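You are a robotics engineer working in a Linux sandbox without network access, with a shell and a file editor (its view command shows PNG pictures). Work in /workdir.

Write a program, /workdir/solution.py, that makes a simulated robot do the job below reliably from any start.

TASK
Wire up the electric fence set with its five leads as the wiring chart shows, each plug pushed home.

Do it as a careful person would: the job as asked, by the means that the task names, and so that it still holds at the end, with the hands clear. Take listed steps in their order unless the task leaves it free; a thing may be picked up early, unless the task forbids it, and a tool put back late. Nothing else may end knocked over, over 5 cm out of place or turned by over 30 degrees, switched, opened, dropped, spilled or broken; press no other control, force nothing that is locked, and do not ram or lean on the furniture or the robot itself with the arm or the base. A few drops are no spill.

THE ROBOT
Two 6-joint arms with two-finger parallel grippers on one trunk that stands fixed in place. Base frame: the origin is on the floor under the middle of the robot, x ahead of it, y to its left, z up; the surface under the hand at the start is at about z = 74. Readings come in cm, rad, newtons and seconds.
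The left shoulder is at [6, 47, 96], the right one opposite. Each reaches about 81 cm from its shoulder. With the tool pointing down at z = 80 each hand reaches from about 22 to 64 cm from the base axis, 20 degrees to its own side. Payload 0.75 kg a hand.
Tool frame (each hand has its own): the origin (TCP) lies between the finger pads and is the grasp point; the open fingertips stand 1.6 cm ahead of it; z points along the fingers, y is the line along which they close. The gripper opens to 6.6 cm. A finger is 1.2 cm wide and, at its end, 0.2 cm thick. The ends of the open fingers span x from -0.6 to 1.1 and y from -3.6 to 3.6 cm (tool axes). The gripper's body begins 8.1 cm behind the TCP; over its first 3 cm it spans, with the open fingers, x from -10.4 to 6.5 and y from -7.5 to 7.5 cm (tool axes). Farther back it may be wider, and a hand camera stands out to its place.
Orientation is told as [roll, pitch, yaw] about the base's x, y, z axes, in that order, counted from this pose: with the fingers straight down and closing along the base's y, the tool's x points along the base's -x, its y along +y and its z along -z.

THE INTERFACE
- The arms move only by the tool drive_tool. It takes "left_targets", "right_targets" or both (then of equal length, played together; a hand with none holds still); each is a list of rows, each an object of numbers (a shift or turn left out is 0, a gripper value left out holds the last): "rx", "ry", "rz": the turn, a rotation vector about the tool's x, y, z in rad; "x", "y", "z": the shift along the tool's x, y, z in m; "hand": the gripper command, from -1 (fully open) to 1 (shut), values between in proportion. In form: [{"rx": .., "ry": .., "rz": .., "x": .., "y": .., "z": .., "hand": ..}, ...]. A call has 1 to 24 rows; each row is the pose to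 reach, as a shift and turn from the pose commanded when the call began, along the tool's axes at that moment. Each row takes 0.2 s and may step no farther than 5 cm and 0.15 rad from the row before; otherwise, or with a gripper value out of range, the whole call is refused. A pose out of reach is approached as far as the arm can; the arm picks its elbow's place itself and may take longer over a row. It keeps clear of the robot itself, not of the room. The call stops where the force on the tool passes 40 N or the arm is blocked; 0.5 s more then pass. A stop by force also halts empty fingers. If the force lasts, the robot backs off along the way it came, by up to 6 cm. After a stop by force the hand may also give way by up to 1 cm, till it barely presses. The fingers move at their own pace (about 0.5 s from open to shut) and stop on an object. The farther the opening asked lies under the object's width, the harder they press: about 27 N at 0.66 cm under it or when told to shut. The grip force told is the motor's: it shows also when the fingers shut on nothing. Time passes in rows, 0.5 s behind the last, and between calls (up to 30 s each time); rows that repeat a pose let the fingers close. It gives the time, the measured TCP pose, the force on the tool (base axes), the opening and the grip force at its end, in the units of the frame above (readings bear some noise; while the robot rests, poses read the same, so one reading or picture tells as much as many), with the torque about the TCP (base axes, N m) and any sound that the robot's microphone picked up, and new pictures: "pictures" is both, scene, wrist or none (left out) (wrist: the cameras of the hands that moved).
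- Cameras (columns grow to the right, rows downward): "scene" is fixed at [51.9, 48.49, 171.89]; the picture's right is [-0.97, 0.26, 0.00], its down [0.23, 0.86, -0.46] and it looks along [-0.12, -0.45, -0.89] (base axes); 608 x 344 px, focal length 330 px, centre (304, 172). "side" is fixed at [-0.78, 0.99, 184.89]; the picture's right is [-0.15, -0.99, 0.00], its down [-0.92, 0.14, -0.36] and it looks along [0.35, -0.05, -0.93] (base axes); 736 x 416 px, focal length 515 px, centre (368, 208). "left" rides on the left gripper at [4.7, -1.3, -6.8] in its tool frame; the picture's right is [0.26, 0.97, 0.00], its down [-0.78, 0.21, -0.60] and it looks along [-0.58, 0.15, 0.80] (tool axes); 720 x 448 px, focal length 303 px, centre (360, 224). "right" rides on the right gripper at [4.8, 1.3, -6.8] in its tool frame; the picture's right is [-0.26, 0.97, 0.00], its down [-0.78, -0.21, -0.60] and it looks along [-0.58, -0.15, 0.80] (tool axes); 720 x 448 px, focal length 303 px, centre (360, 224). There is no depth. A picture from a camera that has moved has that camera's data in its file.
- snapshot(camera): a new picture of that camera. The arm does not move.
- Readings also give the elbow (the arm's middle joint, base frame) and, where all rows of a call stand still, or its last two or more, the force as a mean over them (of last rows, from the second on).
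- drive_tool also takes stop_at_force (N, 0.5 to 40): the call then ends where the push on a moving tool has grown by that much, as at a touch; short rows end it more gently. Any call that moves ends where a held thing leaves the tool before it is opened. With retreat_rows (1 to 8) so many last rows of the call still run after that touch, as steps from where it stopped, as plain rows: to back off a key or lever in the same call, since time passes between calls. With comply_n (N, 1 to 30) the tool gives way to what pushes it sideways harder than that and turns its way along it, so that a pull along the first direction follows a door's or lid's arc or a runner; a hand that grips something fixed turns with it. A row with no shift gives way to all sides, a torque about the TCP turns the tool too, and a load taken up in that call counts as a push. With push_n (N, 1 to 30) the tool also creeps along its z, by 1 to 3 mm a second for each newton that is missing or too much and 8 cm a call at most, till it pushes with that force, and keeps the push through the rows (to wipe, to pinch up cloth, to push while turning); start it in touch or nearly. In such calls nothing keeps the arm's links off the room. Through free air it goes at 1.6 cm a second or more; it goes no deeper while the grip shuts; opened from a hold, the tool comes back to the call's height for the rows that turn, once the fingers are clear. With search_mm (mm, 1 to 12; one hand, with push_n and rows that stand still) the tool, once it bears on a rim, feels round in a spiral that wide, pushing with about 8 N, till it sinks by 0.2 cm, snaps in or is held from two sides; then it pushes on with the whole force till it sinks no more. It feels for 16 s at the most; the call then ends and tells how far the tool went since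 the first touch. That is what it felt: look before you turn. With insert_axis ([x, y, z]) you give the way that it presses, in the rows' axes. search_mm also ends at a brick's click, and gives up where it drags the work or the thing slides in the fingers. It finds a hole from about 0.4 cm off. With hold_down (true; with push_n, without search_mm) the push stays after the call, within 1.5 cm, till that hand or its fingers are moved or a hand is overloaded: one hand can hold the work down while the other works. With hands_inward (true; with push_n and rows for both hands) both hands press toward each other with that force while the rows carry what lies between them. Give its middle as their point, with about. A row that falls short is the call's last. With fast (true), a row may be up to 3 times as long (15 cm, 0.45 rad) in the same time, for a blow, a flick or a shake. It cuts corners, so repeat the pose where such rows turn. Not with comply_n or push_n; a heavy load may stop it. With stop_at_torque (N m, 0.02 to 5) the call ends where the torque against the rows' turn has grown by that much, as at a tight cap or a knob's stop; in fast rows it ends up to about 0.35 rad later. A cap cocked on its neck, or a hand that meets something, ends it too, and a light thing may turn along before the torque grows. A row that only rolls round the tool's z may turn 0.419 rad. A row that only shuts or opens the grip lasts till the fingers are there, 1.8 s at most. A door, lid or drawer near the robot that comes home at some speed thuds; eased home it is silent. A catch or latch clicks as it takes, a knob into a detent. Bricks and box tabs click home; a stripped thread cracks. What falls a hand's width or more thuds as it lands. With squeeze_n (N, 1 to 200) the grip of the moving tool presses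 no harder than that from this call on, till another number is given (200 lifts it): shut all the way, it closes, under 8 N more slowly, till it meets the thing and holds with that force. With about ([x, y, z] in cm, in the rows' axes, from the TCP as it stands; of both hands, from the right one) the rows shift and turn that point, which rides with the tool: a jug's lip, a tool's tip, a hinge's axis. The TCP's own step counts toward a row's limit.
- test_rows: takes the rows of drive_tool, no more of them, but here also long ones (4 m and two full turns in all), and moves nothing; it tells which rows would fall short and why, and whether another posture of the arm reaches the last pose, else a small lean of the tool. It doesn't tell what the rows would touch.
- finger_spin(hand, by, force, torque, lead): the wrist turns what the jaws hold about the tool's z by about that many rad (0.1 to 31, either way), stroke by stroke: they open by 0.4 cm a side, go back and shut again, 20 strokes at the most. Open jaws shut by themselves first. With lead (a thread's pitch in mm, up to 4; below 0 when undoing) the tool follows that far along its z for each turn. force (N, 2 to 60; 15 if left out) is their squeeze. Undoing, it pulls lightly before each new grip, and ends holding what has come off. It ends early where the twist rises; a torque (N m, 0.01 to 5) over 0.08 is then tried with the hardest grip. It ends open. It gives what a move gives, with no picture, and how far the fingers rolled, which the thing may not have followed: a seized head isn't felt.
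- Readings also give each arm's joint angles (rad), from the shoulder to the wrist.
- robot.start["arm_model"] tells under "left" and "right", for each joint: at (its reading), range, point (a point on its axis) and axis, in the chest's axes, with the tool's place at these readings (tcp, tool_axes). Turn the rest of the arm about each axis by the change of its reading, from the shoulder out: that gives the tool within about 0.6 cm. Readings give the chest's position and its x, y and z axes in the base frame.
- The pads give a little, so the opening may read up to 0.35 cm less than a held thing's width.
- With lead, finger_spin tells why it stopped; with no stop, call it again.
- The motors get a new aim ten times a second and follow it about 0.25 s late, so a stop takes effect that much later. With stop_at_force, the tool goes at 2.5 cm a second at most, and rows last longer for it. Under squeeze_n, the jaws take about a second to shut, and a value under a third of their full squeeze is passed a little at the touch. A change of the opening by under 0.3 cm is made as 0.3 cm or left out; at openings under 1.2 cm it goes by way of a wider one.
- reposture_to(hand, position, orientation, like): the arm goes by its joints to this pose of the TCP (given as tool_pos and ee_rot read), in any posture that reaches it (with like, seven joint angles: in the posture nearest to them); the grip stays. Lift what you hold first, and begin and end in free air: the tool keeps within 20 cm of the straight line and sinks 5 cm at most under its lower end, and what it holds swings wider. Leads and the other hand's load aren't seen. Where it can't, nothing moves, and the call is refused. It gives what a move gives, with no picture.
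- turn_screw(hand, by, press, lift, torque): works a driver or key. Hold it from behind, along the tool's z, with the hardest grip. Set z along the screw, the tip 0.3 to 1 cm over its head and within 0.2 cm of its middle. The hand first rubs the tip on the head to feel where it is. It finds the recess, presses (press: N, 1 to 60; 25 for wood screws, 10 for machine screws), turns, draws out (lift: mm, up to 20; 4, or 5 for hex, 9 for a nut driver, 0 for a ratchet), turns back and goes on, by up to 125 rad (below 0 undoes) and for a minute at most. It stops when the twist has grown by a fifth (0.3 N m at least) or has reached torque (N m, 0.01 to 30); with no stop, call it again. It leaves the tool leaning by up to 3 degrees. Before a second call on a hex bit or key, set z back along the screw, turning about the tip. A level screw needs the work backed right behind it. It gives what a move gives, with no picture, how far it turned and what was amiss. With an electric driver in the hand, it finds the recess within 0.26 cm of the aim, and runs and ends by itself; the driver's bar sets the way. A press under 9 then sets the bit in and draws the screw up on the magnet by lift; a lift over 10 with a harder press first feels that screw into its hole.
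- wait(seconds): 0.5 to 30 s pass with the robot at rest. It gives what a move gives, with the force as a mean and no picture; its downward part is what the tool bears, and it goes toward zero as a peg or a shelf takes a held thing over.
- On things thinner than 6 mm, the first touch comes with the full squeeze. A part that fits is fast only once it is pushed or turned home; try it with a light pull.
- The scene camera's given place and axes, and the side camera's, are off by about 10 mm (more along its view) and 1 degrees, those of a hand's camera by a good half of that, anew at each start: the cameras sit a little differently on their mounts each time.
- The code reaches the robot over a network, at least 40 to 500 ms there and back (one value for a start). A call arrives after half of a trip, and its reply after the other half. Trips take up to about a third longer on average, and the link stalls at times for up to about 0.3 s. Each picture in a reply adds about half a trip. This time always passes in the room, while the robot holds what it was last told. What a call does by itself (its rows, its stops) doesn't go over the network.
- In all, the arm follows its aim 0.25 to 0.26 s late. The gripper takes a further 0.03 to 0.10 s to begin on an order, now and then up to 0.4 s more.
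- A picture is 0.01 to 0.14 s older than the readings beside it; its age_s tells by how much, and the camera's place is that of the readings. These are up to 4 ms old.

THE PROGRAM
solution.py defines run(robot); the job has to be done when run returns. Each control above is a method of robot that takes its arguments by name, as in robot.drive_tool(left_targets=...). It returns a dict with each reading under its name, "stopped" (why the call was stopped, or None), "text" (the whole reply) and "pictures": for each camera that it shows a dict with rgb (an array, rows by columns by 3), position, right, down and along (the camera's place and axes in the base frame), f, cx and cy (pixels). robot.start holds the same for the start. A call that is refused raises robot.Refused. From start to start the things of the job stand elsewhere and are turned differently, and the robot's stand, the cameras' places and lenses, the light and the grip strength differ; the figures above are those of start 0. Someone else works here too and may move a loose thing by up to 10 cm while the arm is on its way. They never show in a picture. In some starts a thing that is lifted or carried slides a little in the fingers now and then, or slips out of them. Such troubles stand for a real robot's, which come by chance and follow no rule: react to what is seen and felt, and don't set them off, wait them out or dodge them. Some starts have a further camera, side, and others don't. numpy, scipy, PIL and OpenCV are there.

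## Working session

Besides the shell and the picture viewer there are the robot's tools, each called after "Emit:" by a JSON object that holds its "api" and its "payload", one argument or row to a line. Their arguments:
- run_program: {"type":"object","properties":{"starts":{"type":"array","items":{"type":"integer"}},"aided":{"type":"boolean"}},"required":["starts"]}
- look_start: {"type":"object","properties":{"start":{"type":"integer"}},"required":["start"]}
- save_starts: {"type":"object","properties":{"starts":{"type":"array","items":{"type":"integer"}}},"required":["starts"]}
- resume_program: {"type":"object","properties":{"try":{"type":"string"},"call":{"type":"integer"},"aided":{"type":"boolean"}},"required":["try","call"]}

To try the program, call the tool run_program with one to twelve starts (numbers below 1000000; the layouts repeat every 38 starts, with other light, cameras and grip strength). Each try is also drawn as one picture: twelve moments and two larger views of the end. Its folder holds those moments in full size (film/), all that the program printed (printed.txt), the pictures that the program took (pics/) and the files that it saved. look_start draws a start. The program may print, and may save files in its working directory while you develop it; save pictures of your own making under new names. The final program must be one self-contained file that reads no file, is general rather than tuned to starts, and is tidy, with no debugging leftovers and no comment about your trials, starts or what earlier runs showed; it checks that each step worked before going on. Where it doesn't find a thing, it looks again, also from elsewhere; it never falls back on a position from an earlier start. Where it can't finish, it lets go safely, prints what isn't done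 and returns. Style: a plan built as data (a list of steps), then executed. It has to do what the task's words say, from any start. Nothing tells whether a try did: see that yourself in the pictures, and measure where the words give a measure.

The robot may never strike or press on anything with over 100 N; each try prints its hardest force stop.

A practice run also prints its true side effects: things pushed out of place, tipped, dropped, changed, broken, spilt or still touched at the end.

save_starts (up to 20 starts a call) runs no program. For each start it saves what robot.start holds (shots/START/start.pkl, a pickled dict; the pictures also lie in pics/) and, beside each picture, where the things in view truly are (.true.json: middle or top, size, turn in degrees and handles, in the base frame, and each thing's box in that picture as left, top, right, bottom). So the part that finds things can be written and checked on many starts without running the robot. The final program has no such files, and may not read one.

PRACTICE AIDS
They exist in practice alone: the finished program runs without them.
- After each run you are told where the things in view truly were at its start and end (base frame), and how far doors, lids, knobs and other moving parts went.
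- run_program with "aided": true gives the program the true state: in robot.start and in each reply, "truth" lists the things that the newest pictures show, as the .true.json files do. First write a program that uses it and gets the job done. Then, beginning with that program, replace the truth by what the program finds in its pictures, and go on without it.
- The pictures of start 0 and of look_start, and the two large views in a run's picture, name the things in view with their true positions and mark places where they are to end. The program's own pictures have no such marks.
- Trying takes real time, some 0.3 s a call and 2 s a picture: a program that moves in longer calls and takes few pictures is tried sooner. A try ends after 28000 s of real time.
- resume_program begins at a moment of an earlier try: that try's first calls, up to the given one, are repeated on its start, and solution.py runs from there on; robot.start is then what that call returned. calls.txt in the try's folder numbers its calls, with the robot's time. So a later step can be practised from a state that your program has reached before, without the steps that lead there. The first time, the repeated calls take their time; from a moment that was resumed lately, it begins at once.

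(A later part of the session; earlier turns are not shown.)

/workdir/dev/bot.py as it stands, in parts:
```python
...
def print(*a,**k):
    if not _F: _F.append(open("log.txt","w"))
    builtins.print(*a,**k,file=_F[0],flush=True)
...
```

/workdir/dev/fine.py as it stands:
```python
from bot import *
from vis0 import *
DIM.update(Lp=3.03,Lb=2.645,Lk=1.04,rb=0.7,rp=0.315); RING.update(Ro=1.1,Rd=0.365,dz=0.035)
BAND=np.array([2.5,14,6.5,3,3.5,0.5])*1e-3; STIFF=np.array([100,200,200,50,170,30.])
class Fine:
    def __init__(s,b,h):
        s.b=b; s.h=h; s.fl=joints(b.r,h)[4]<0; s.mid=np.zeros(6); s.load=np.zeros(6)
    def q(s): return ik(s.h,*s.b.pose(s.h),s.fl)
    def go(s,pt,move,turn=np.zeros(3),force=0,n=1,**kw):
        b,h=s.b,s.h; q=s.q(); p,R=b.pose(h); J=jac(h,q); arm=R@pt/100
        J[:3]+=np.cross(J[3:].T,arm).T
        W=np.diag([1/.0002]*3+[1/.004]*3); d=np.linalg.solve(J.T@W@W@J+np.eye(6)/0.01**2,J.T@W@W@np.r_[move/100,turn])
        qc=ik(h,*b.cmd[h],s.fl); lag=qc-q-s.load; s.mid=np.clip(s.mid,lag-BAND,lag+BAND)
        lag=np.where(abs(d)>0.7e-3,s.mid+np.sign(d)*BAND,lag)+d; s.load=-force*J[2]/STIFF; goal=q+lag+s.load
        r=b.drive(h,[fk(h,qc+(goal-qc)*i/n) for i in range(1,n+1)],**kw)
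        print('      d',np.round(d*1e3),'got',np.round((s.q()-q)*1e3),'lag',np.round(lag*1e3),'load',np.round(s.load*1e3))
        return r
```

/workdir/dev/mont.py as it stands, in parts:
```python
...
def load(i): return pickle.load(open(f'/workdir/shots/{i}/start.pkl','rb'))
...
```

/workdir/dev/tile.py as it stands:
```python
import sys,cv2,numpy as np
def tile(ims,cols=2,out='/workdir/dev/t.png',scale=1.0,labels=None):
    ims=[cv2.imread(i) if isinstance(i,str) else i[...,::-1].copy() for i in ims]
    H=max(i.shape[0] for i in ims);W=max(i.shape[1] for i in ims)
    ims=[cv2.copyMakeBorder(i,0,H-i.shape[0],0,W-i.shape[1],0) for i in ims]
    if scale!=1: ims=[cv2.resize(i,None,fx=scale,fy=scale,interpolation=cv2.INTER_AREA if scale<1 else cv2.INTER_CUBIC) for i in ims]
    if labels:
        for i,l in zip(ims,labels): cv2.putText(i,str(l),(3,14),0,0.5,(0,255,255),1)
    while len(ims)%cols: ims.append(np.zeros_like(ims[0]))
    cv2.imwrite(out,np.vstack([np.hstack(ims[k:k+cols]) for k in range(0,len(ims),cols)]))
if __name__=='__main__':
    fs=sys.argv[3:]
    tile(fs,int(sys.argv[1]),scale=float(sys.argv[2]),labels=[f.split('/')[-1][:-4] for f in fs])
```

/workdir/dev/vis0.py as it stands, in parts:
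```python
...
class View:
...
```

View /workdir/dev/t.png

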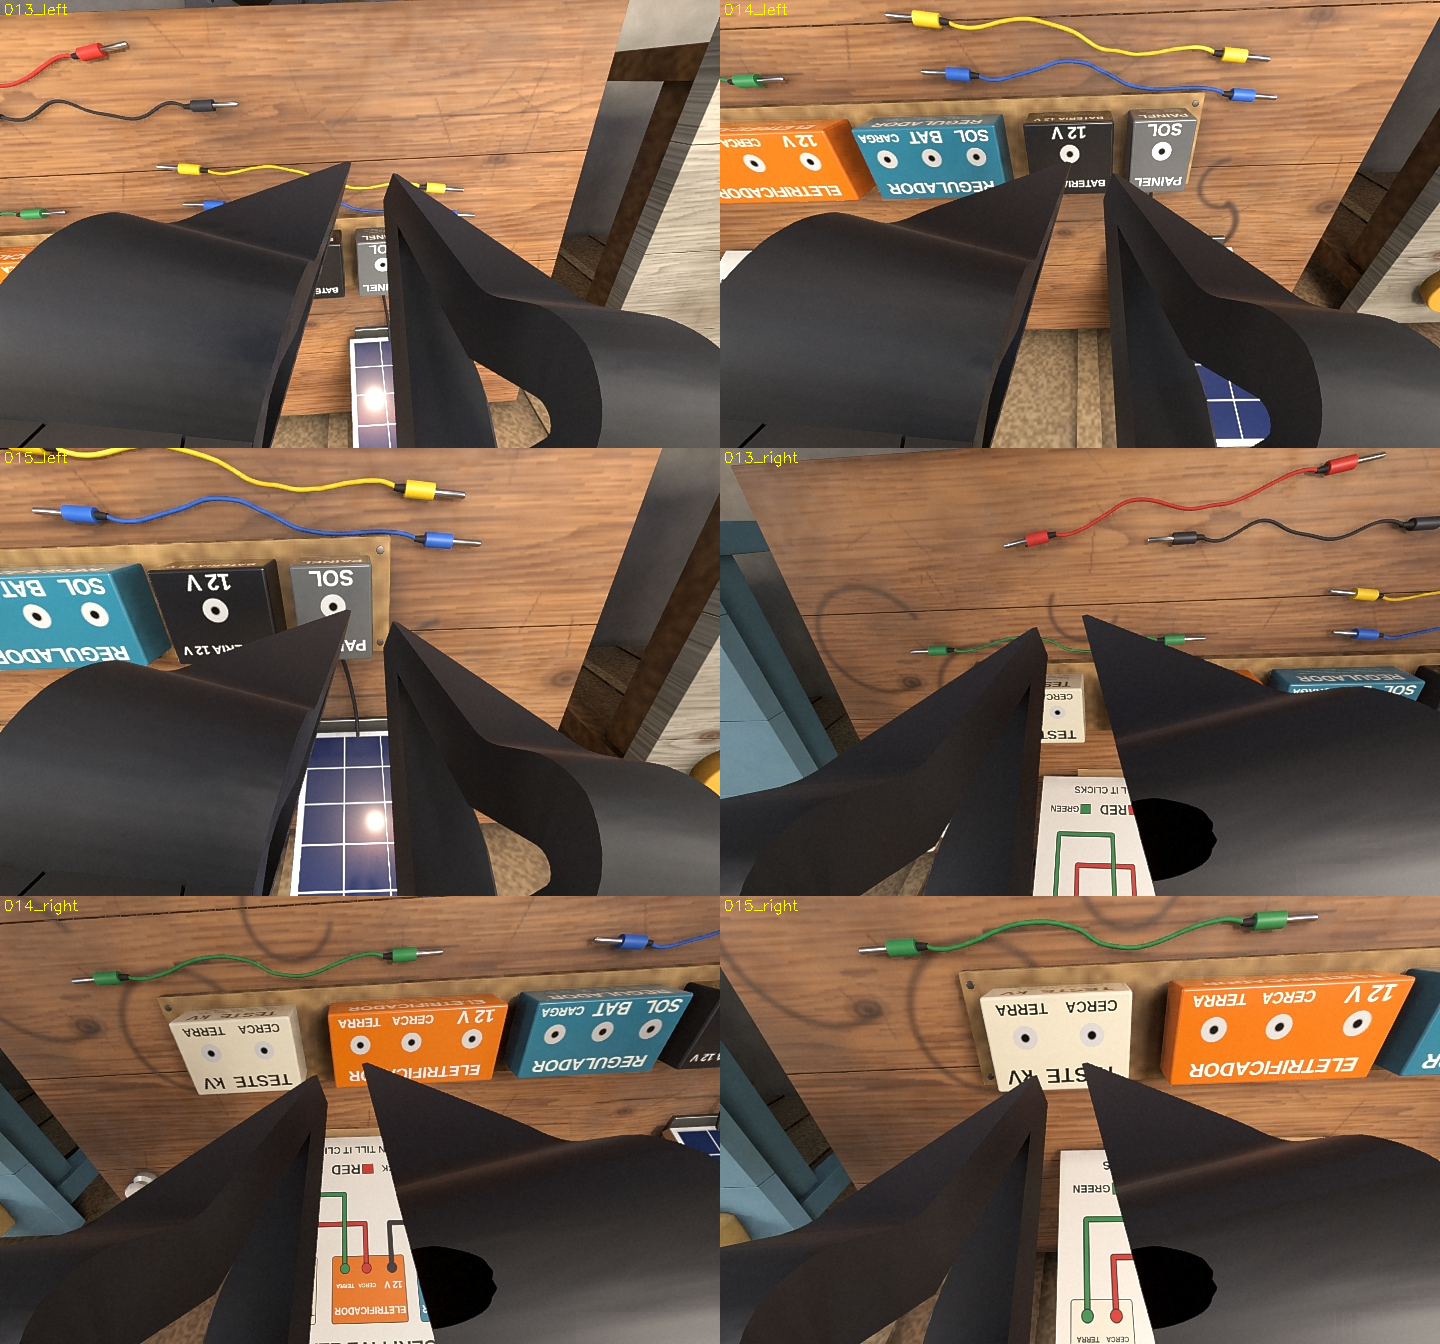

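```bash
cd /workdir; cat > dev/c2.py <<'E'
import sys; sys.path.insert(0,'/workdir/dev')
import pickle,json,cv2,numpy as np
from tile import tile
ims=[];lab=[]
for i in range(26,38):
    s=pickle.load(open(f'shots/{i}/start.pkl','rb'))
    best=None
    for cam in ('side','scene','left','right'):
        try: T=json.load(open(f'shots/{i}/pics/000_{cam}.true.json'))['things']
        except Exception: continue
        for t in T:
            if t['name']=='wiring chart':
                b=t['box']; a=(b[2]-b[0])*(b[3]-b[1])
                if best is None or a>best[0]: best=(a,cam,b)
    if best is None: im=s['pictures']['scene']['rgb']; cam='scene-all'
    else:
        a,cam,b=best; b=[int(max(0,x)) for x in b]; im=s['pictures'][cam]['rgb'][b[1]:b[3],b[0]:b[2]]
    k=min(480/im.shape[1],330/im.shape[0]); ims.append(cv2.resize(im,None,fx=k,fy=k,interpolation=cv2.INTER_CUBIC)); lab.append(f'{i} {cam}')
tile(ims,4,labels=lab)
E
python dev/c2.py
```

```text
(no output)
```

View /workdir/dev/t.png

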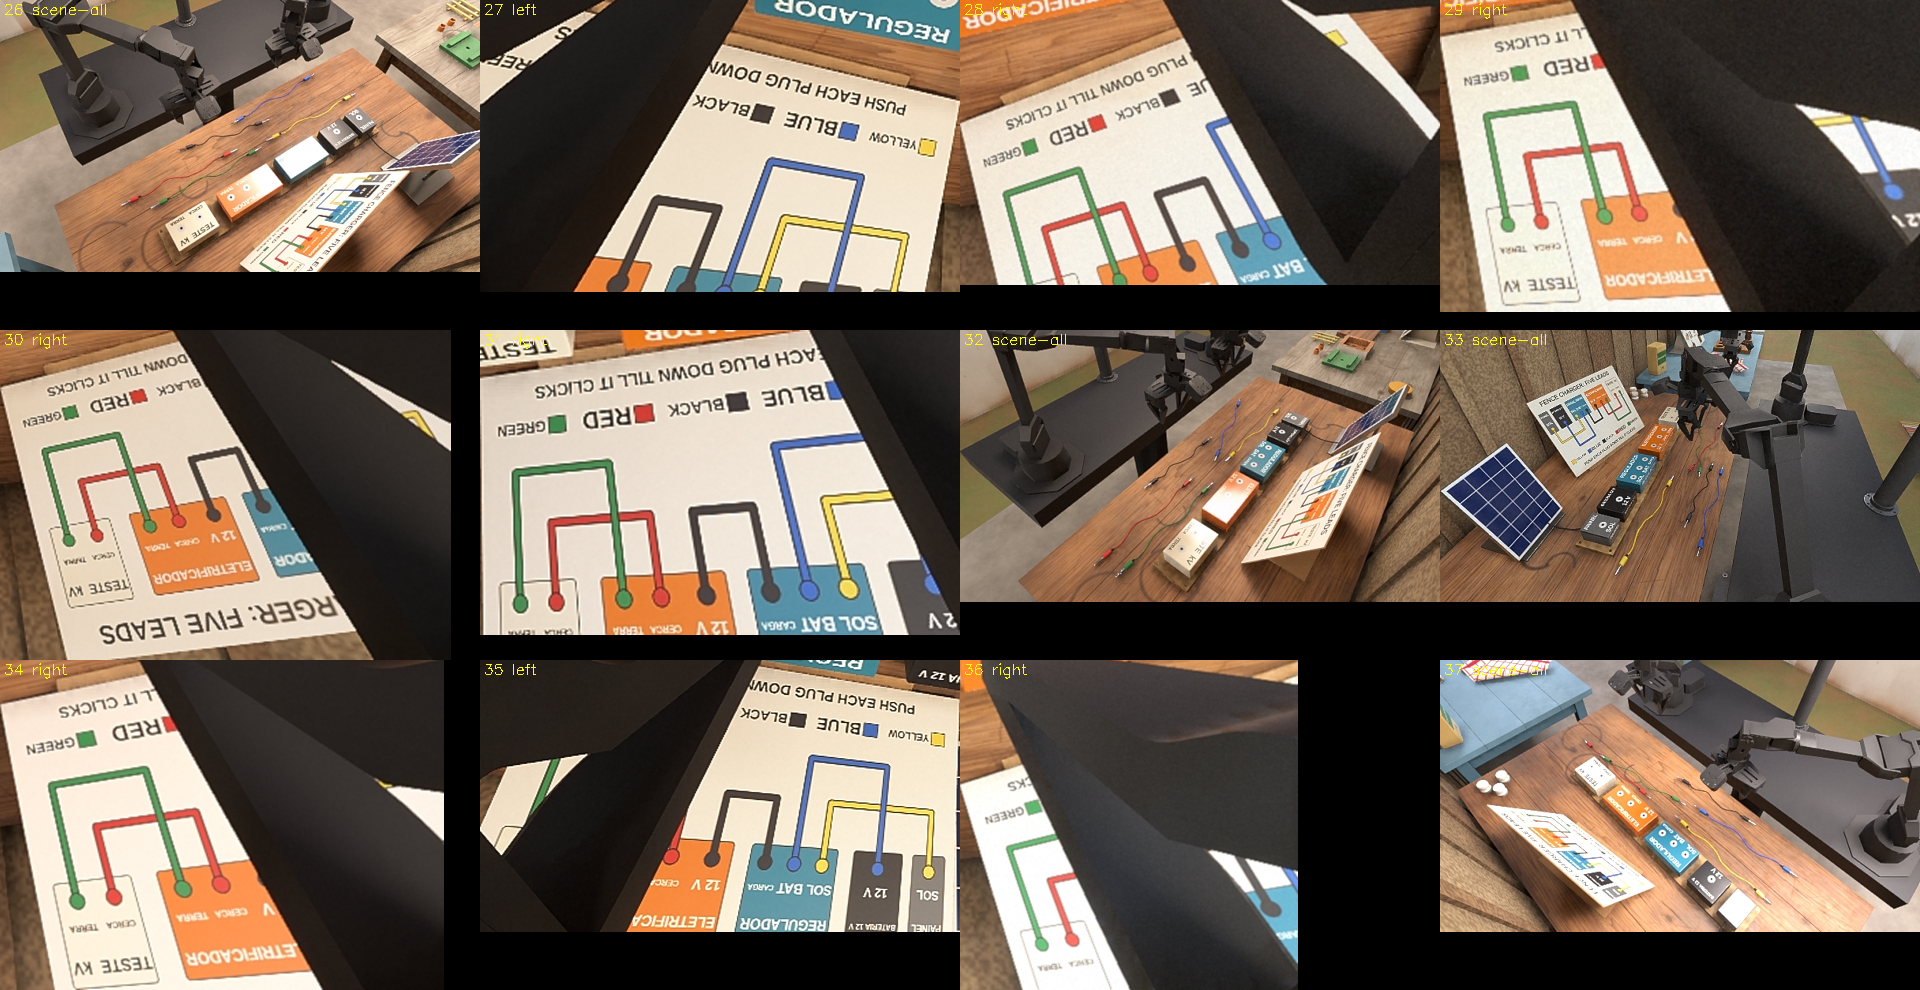

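```bash
cd /workdir; ls runs/018_start0 runs/018_start0/film; python - <<'E'
import sys; sys.path.insert(0,'dev')
from tile import tile
import glob
f=sorted(glob.glob('runs/018_start0/film/*'))
tile(['start0/pics/000_left.png','start0/pics/000_right.png',f[-1],sorted(glob.glob('runs/018_start0/pics/*left.png'))[-1]],2)
E
```

```text
runs/018_start0:
calls.txt
film
film.png
log.pkl
log.txt
pics
printed.txt
solution.py

runs/018_start0/film:
00_37s.png
01_37s.png
02_44s.png
03_44s.png
04_50s.png
05_50s.png
06_58s.png
07_58s.png
08_65s.png
09_65s.png
10_69s.png
11_69s.png
```

View /workdir/dev/t.png

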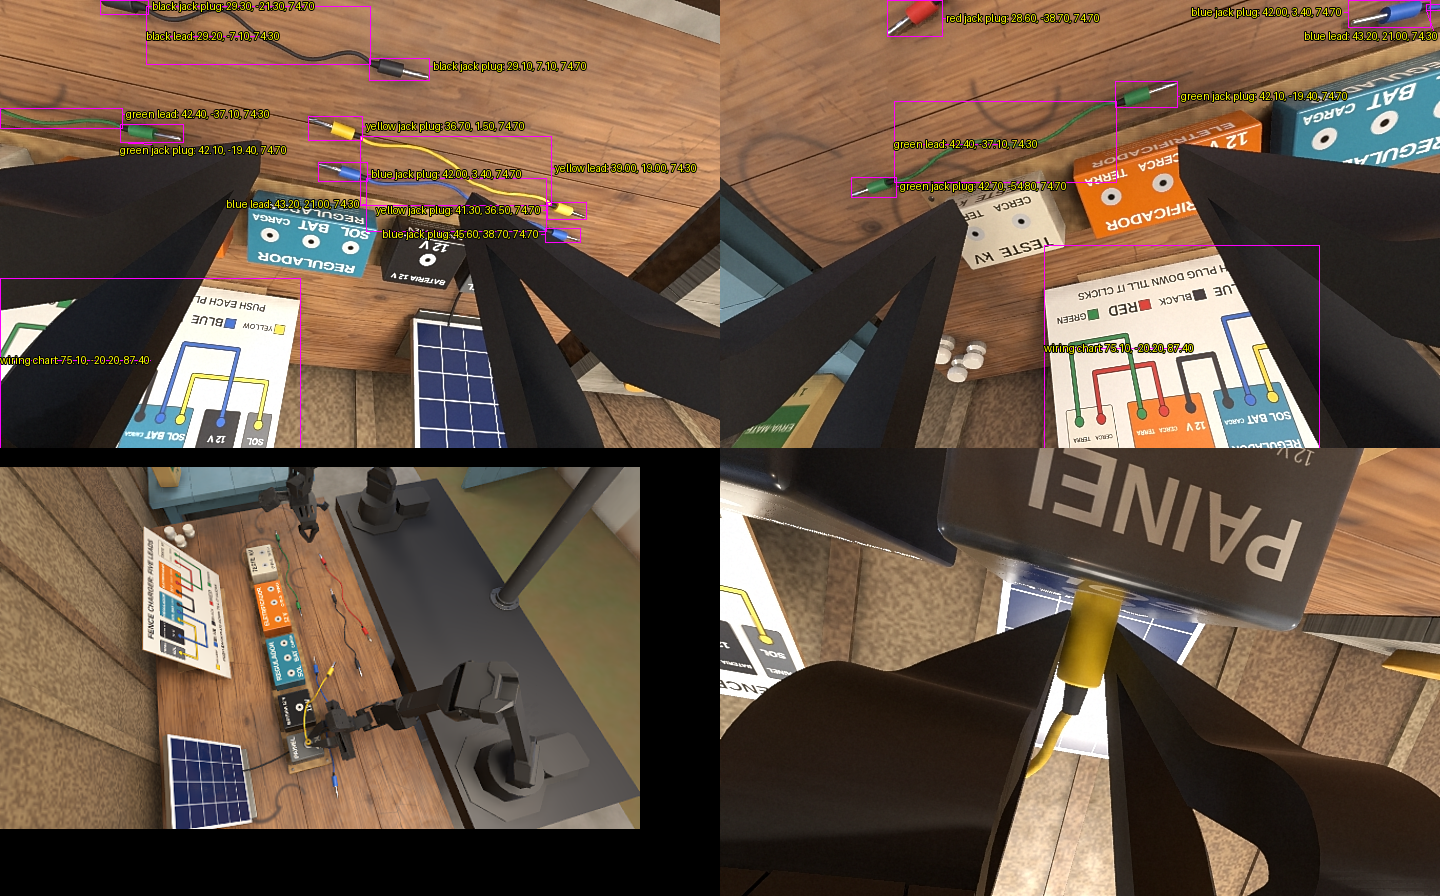

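```bash
mkdir -p /workdir/src; cd /workdir; cat > src/p1.py <<'E'
"""Wire up the electric fence set: five leads, ten plugs, each pushed home.

Lengths are in cm and angles in rad unless a name says otherwise. Everything is found with the
hand cameras. A plug is picked with the gripper leaning back over its cord, stood upright, lined
up with the socket in the picture, lowered into the hole and pushed until it snaps.
"""
import itertools
from dataclasses import dataclass

import cv2
import numpy as np
from scipy.spatial.transform import Rotation

# ------------------------------------------------------------------------------------- geometry

X_AXIS, Y_AXIS, Z_AXIS = np.eye(3)
FINGERS_DOWN = np.diag([-1.0, 1.0, -1.0])


def norm(v):
    return np.linalg.norm(v, axis=-1)


def unit(v):
    return v / norm(v)[..., None]


def dot(a, b):
    return (a * b).sum(-1, keepdims=True)


def rotation(vector):
    return Rotation.from_rotvec(vector).as_matrix()


def rotation_vector(matrix):
    return Rotation.from_matrix(matrix).as_rotvec()


def about(axis, angle):
    """Rotation matrices about the coordinate axis 0, 1 or 2, for any array of angles."""
    i, j = (axis + 1) % 3, (axis + 2) % 3
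    matrix = np.zeros(np.shape(angle) + (3, 3))
    matrix[..., axis, axis] = 1
    matrix[..., i, i] = matrix[..., j, j] = np.cos(angle)
    matrix[..., j, i] = np.sin(angle)
    matrix[..., i, j] = -np.sin(angle)
    return matrix


def turn_onto(a, b):
    """The shortest rotation that takes the direction a to the direction b."""
    axis = np.cross(a, b)
    return rotation(axis / (norm(axis) + 1e-12) * np.arctan2(norm(axis), a @ b))


def tilted(axis, by):
    """The direction axis, tilted by two small angles."""
    first = unit(np.cross(axis, Z_AXIS if abs(axis[2]) < 0.7 else Y_AXIS))
    return unit(axis + by[..., :1] * first + by[..., 1:] * np.cross(axis, first))


def heading(angle):
    return np.stack([np.cos(angle), np.sin(angle), np.zeros_like(angle)], -1)


def facing(yaw_degrees, pitch_degrees):
    return about(2, np.radians(yaw_degrees)) @ about(1, np.radians(pitch_degrees)) @ FINGERS_DOWN


# ----------------------------------------------------------------------------------- kinematics

UPPER_ARM, ELBOW_BEND, FOREARM, HAND = np.hypot(30, 6), np.arctan2(6, 30), 30.0, 20.0
SHOULDER = {"left": np.array([6.0, 47, 96]), "right": np.array([6.0, -47, 96])}
JOINT_SIGN = {"left": np.array([-1, 1, 1, -1, 1, -1]), "right": np.ones(6)}
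JOINT_LOW = np.array([-3.054, -1.815, 0.035, -3.054, -1.833, -3.054])
JOINT_HIGH = np.array([3.054, 1.222, 3.107, 3.054, 2.199, 3.054])
JOINT_PLAY = np.array([2.5, 14, 6.5, 3, 3.5, 0.5]) * 1e-3  # how far friction holds a joint back


def forward(side, joints):
    """The tool's place and axes, and the elbow's place, for any array of postures."""
    q = np.moveaxis(joints * JOINT_SIGN[side], -1, 0)
    waist = about(2, q[0])
    elbow = SHOULDER[side] + UPPER_ARM * (waist @ about(1, q[1] + ELBOW_BEND))[..., 2]
    forearm = waist @ about(1, q[1] + q[2])
    axes = forearm @ about(2, q[3]) @ about(1, q[4]) @ about(2, q[5])
    return elbow + FOREARM * forearm[..., 2] + HAND * axes[..., 2], axes, elbow


def inverse(side, place, axes, bend):
    """Postures for tool poses, with the wrist bent to the side bend (+1 or -1); NaN if too far."""
    wrist = place - HAND * axes[..., 2] - SHOULDER[side]
    span = norm(wrist)
    span = np.where((span > 12) & (span < UPPER_ARM + FOREARM - 0.05), span, np.nan)
    slope = np.arctan2(norm(wrist[..., :2]), wrist[..., 2])
    waist = np.arctan2(wrist[..., 1], wrist[..., 0])
    upper = slope - np.arccos((UPPER_ARM**2 + span**2 - FOREARM**2) / (2 * UPPER_ARM * span))
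    lower = slope + np.arccos((FOREARM**2 + span**2 - UPPER_ARM**2) / (2 * FOREARM * span))
    rest = np.swapaxes(about(2, waist) @ about(1, lower), -1, -2) @ axes
    joints = [waist, upper - ELBOW_BEND, lower - upper + ELBOW_BEND,
              np.arctan2(bend * rest[..., 1, 2], bend * rest[..., 0, 2]),
              bend * np.arccos(np.clip(rest[..., 2, 2], -1, 1)),
              np.arctan2(bend * rest[..., 2, 1], -bend * rest[..., 2, 0])]
    return np.stack(np.broadcast_arrays(*joints), -1) * JOINT_SIGN[side]


def joint_room(joints):
    """How far the joints are from their nearest limit; negative for an impossible posture."""
    return np.nan_to_num(np.minimum(joints - JOINT_LOW, JOINT_HIGH - joints).min(-1), nan=-1.0)


def jacobian(side, joints, point=np.zeros(3)):
    """How a point of the tool shifts, and how the tool turns, with each joint."""
    place, axes, _ = forward(side, joints + 1e-5 * np.eye(7, 6))
    spot = place + axes @ point
    return np.hstack([spot[:6] - spot[6], rotation_vector(axes[:6] @ axes[6].T)]).T / 1e-5


def swing(side, start, end, count=24):
    """Postures from start to end: the tool point goes straight, the wrist joints turn evenly."""
    share = np.linspace(0, 1, count + 1)[:, None]
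    first, last = forward(side, np.array([start, end]))[0]
    wanted, joints = first + share * (last - first), start + share * (end - start)
    for _ in range(8):
        place = forward(side, joints[:, None] + 1e-4 * np.eye(4, 6) * [[1], [1], [1], [0]])[0]
        slope = (place[:, :3] - place[:, 3:]) / 1e-4
        normal = slope @ np.swapaxes(slope, 1, 2) + 4 * np.eye(3)
        step = np.linalg.solve(normal, slope @ (wanted - place[:, 3])[..., None])[..., 0]
        joints[:, :3] += np.clip(step, -0.25, 0.25)
    return joints


E
cat > src/p3.py <<'E'
# ------------------------------------------------------------------------------------- one arm

FULL_OPENING = 6.6


class Trouble(Exception):
    """A step did not work; the message says what was seen or felt."""


class Arm:
    """An arm with its camera. Poses are true ones: the readings, corrected by what was seen."""

    def __init__(self, robot, side):
        self.robot, self.side = robot, side
        self.twist = np.eye(3)      # turns the tool's axes as read into the true ones
        self.mount = np.zeros(3)    # the camera's true place less the given one, in tool axes
        self.read(robot.start)
        self.aim = self.joints      # the commanded posture

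    def read(self, reply):
        self.reply = reply
        self.place = np.array(reply[self.side + "_tool_pos"], float)
        turn = Rotation.from_euler("xyz", reply[self.side + "_ee_rot"]).as_matrix()
        self.axes_read = turn @ FINGERS_DOWN
        self.opening = reply[self.side + "_gripper_width"]
        joints = np.delete(np.array(reply[self.side + "_joint angles"], float), 2)
        place, axes, _ = forward(self.side, joints)
        self.joints = joints + self.joint_step(joints, self.place - place,
                                               rotation_vector(self.axes_read @ axes.T))

    @property
    def axes(self):
        return self.twist @ self.axes_read

    @property
    def bend(self):
        return 1 if self.joints[4] >= 0 else -1

    def posture(self, place, axes, bend):
        return inverse(self.side, np.asarray(place, float), self.twist.T @ axes, bend)

    def joint_step(self, joints, shift, turn, point=np.zeros(3)):
        """The small change of posture that shifts a tool point and turns the tool as asked."""
        weight = np.array([50, 50, 50, 250, 250, 250])
        slope = weight[:, None] * jacobian(self.side, joints, point)
        return np.linalg.solve(slope.T @ slope + 400 * np.eye(6),
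                               slope.T @ (weight * np.r_[shift, turn]))

    def send(self, postures, opening=None, picture=False, **options):
        """Commands postures, one a row. Tells whether all of them were carried out."""
        for first in range(0, len(postures), 24):
            chunk = np.array(postures[first:first + 24])
            origin, frame, _ = forward(self.side, self.aim)
            places, axes, _ = forward(self.side, chunk)
            moves = np.hstack([(places - origin) @ frame / 100, rotation_vector(frame.T @ axes)])
            rows = [dict(zip(("x", "y", "z", "rx", "ry", "rz"), move)) for move in moves.tolist()]
            if opening is not None:
                rows = [dict(row, hand=1 - 2 * opening / FULL_OPENING) for row in rows]
            wanted = "wrist" if picture and first + 24 >= len(postures) else "none"
            self.read(self.robot.drive_tool(**{self.side + "_targets": rows}, pictures=wanted,
                                            **options))
            self.aim = chunk[-1]
            log_call(self, len(rows), options)  #D
            if self.reply["stopped"] or "out of reach" in self.reply["text"]:
                self.aim = self.joints
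                return False
        return True

    def follow(self, path, pace=3.0, settle=0, free=True, **options):
        """Goes along a fine path of postures, leading each joint by its play.

        pace is the largest step of a row. With free, the arm touches nothing at the end, so a
        lag beyond the play is the arm's sag and is left out of the next move.
        """
        lead, rows = self.aim - self.joints, []
        places, axes, _ = forward(self.side, np.array(path))
        size = np.maximum(norm(np.diff(places, axis=0)) / pace,
                          norm(rotation_vector(axes[1:] @ np.swapaxes(axes[:-1], 1, 2))) / 0.11)
        size = np.maximum(size, abs(np.diff(path, axis=0)).max(1) / 0.16)
        along = np.r_[0, np.cumsum(size + 1e-9)]
        marks = np.linspace(0, along[-1], int(along[-1]) + 2)
        knots = np.array([np.interp(marks, along, joint) for joint in np.transpose(path)]).T
        for before, knot in zip(knots, knots[1:]):
            lead = np.where(abs(knot - before) > 7e-4, np.sign(knot - before) * JOINT_PLAY, lead)
            rows.append(knot + lead)
        done = self.send(rows + rows[-1:] * settle, **options)
        if free:
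            self.aim = self.joints + np.clip(self.aim - self.joints, -JOINT_PLAY, JOINT_PLAY)
        return done

    def line(self, place, axes=None, start=None):
        """Postures along a straight, evenly turning way of the tool."""
        joints = self.joints if start is None else start
        origin, frame, _ = forward(self.side, joints)
        turn = np.zeros(3) if axes is None else rotation_vector(self.twist.T @ axes @ frame.T)
        count = 2 + int(norm(place - origin) / 0.7 + norm(turn) / 0.04)
        path = [joints]
        for share in np.linspace(0, 1, count + 1)[1:]:
            here, now, _ = forward(self.side, path[-1])
            shift = origin + share * (place - origin) - here
            rest = rotation_vector(rotation(share * turn) @ frame @ now.T)
            path.append(path[-1] + self.joint_step(path[-1], shift, rest))
        return np.array(path)

    def move(self, place, axes=None, **options):
        return self.follow(self.line(place, axes), **options)

    def nudge(self, point, shift, **options):
        """One small step of a tool point, with hardly any turn."""
        step = self.joint_step(self.joints, shift, np.zeros(3), point)
        return self.follow([self.joints, self.joints + step], **options)

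    def grip(self, opening, rows=3, **options):
        return self.send([self.aim] * rows, opening, **options)

    def view(self):
        """What the hand camera sees now."""
        if self.side not in self.reply.get("pictures", {}):
            self.send([self.aim], picture=True)
        return View(self.reply["pictures"][self.side], self)


E
cat > dev/devlog.py <<'E'
import pickle, time, os, builtins, numpy as np, cv2
np.set_printoptions(precision=2,suppress=True,linewidth=200)
_F=[]; N=[0]; T0=time.time()
def log(*a):
    if not _F: _F.append(open('log.txt','w'))
    builtins.print(*a,file=_F[0],flush=True)
def log_call(arm,n,options):
    import sys
    r=arm.reply; h=arm.side; N[0]+=1
    fw=sys._getframe(1).f_globals['forward']; p=fw(h,arm.aim)[0]
    extra=[l for l in r['text'].split('\n') if l and not l.startswith(('t:','left_','right_','chest','left joints','right joints','pictures'))]
    log(f"  [{N[0]}] t={r['t']:.0f} {h[0]} n={n} p={arm.place} e={arm.place-p} F={np.round(r[h+'_wrist_force']).astype(int)} w={arm.opening} q={arm.joints}",'PIC' if r.get('pictures') else '',r['stopped'] or '',' | '.join(extra)[:300] if (r['stopped'] or options or 'reach' in r['text'] or 'heard' in r['text']) else '')
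    if r.get('pictures'):
        d={k:v for k,v in r.items() if k!='pictures'}; d['pictures']={c:dict(p,rgb=cv2.imencode('.png',p['rgb'])[1]) for c,p in r['pictures'].items()}
        d.update(side=h,twist=arm.twist,mount=arm.mount,n=N[0]); os.makedirs('d',exist_ok=True); pickle.dump(d,open(f'd/{N[0]:04d}.pkl','wb'))
def load(f):
    d=pickle.load(open(f,'rb'))
    for p in d['pictures'].values():
        if p['rgb'].ndim<3: p['rgb']=cv2.imdecode(p['rgb'],1)
    return d
E
cat > dev/build.py <<'E'
import sys,re
src=''.join(open(f'/workdir/src/{p}.py').read() for p in sys.argv[2:])
if sys.argv[1]=='final':
    src=''.join(l for l in src.splitlines(True) if not l.rstrip().endswith('#D'))
else:
    src=src.replace('import cv2\n','import cv2\nimport sys; sys.path.insert(0,"/workdir/dev"); from devlog import *\n',1)
open('/workdir/solution.py','w').write(src.rstrip()+'\n')
E
cat > src/x_survey.py <<'E'
def run(robot):
    for side,sg in (('left',1),('right',-1)):
        arm=Arm(robot,side)
        y=20 if sg>0 else -32
        for x,z,tau in ((24,106,8),(35,106,5),(46,106,3),(54,104,0)):
            q=arm.posture([x,y,z],facing(-15*sg,tau),1)
            arm.follow(swing(side,arm.joints,q),settle=1,picture=True)
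        arm.follow(swing(side,arm.joints,arm.posture([34,50*sg,104],facing(0,0),1)))
E
python dev/build.py dev p1 p3 x_survey; python -c "
import solution as s, numpy as np
q=np.array([0.602,0.066,1.597,0,1.491,0.6]); p,R,e=s.forward('right',q); print(p,e,s.inverse('right',p,R,1)); print(s.jacobian('right',q))
print(s.swing('right',q,q+[.3,0,0,1,-1,1])[::6])
import scipy,cv2; print(scipy.__version__,np.__version__,cv2.__version__)"
```

```text
[ 36.98 -25.71 102.78] [ 12.57 -42.49 125.54] [0.6  0.07 1.6  0.   1.49 0.6 ]
[[-21.29   5.59 -18.76 -11.29 -16.48   0.  ]
 [ 30.98   3.84 -12.89  16.43 -11.32   0.  ]
 [  0.   -37.59 -29.62   0.     0.25   0.  ]
 [  0.    -0.57  -0.57   0.82  -0.57  -0.01]
 [  0.     0.82   0.82   0.56   0.82  -0.01]
 [  1.     0.     0.    -0.09   0.    -1.  ]]
[[ 0.6   0.07  1.6   0.    1.49  0.6 ]
 [ 0.63 -0.02  1.64  0.25  1.24  0.85]
 [ 0.69 -0.05  1.67  0.5   0.99  1.1 ]
 [ 0.78 -0.01  1.66  0.75  0.74  1.35]
 [ 0.9   0.07  1.6   1.    0.49  1.6 ]]
1.16.1 2.3.5 4.12.0
```

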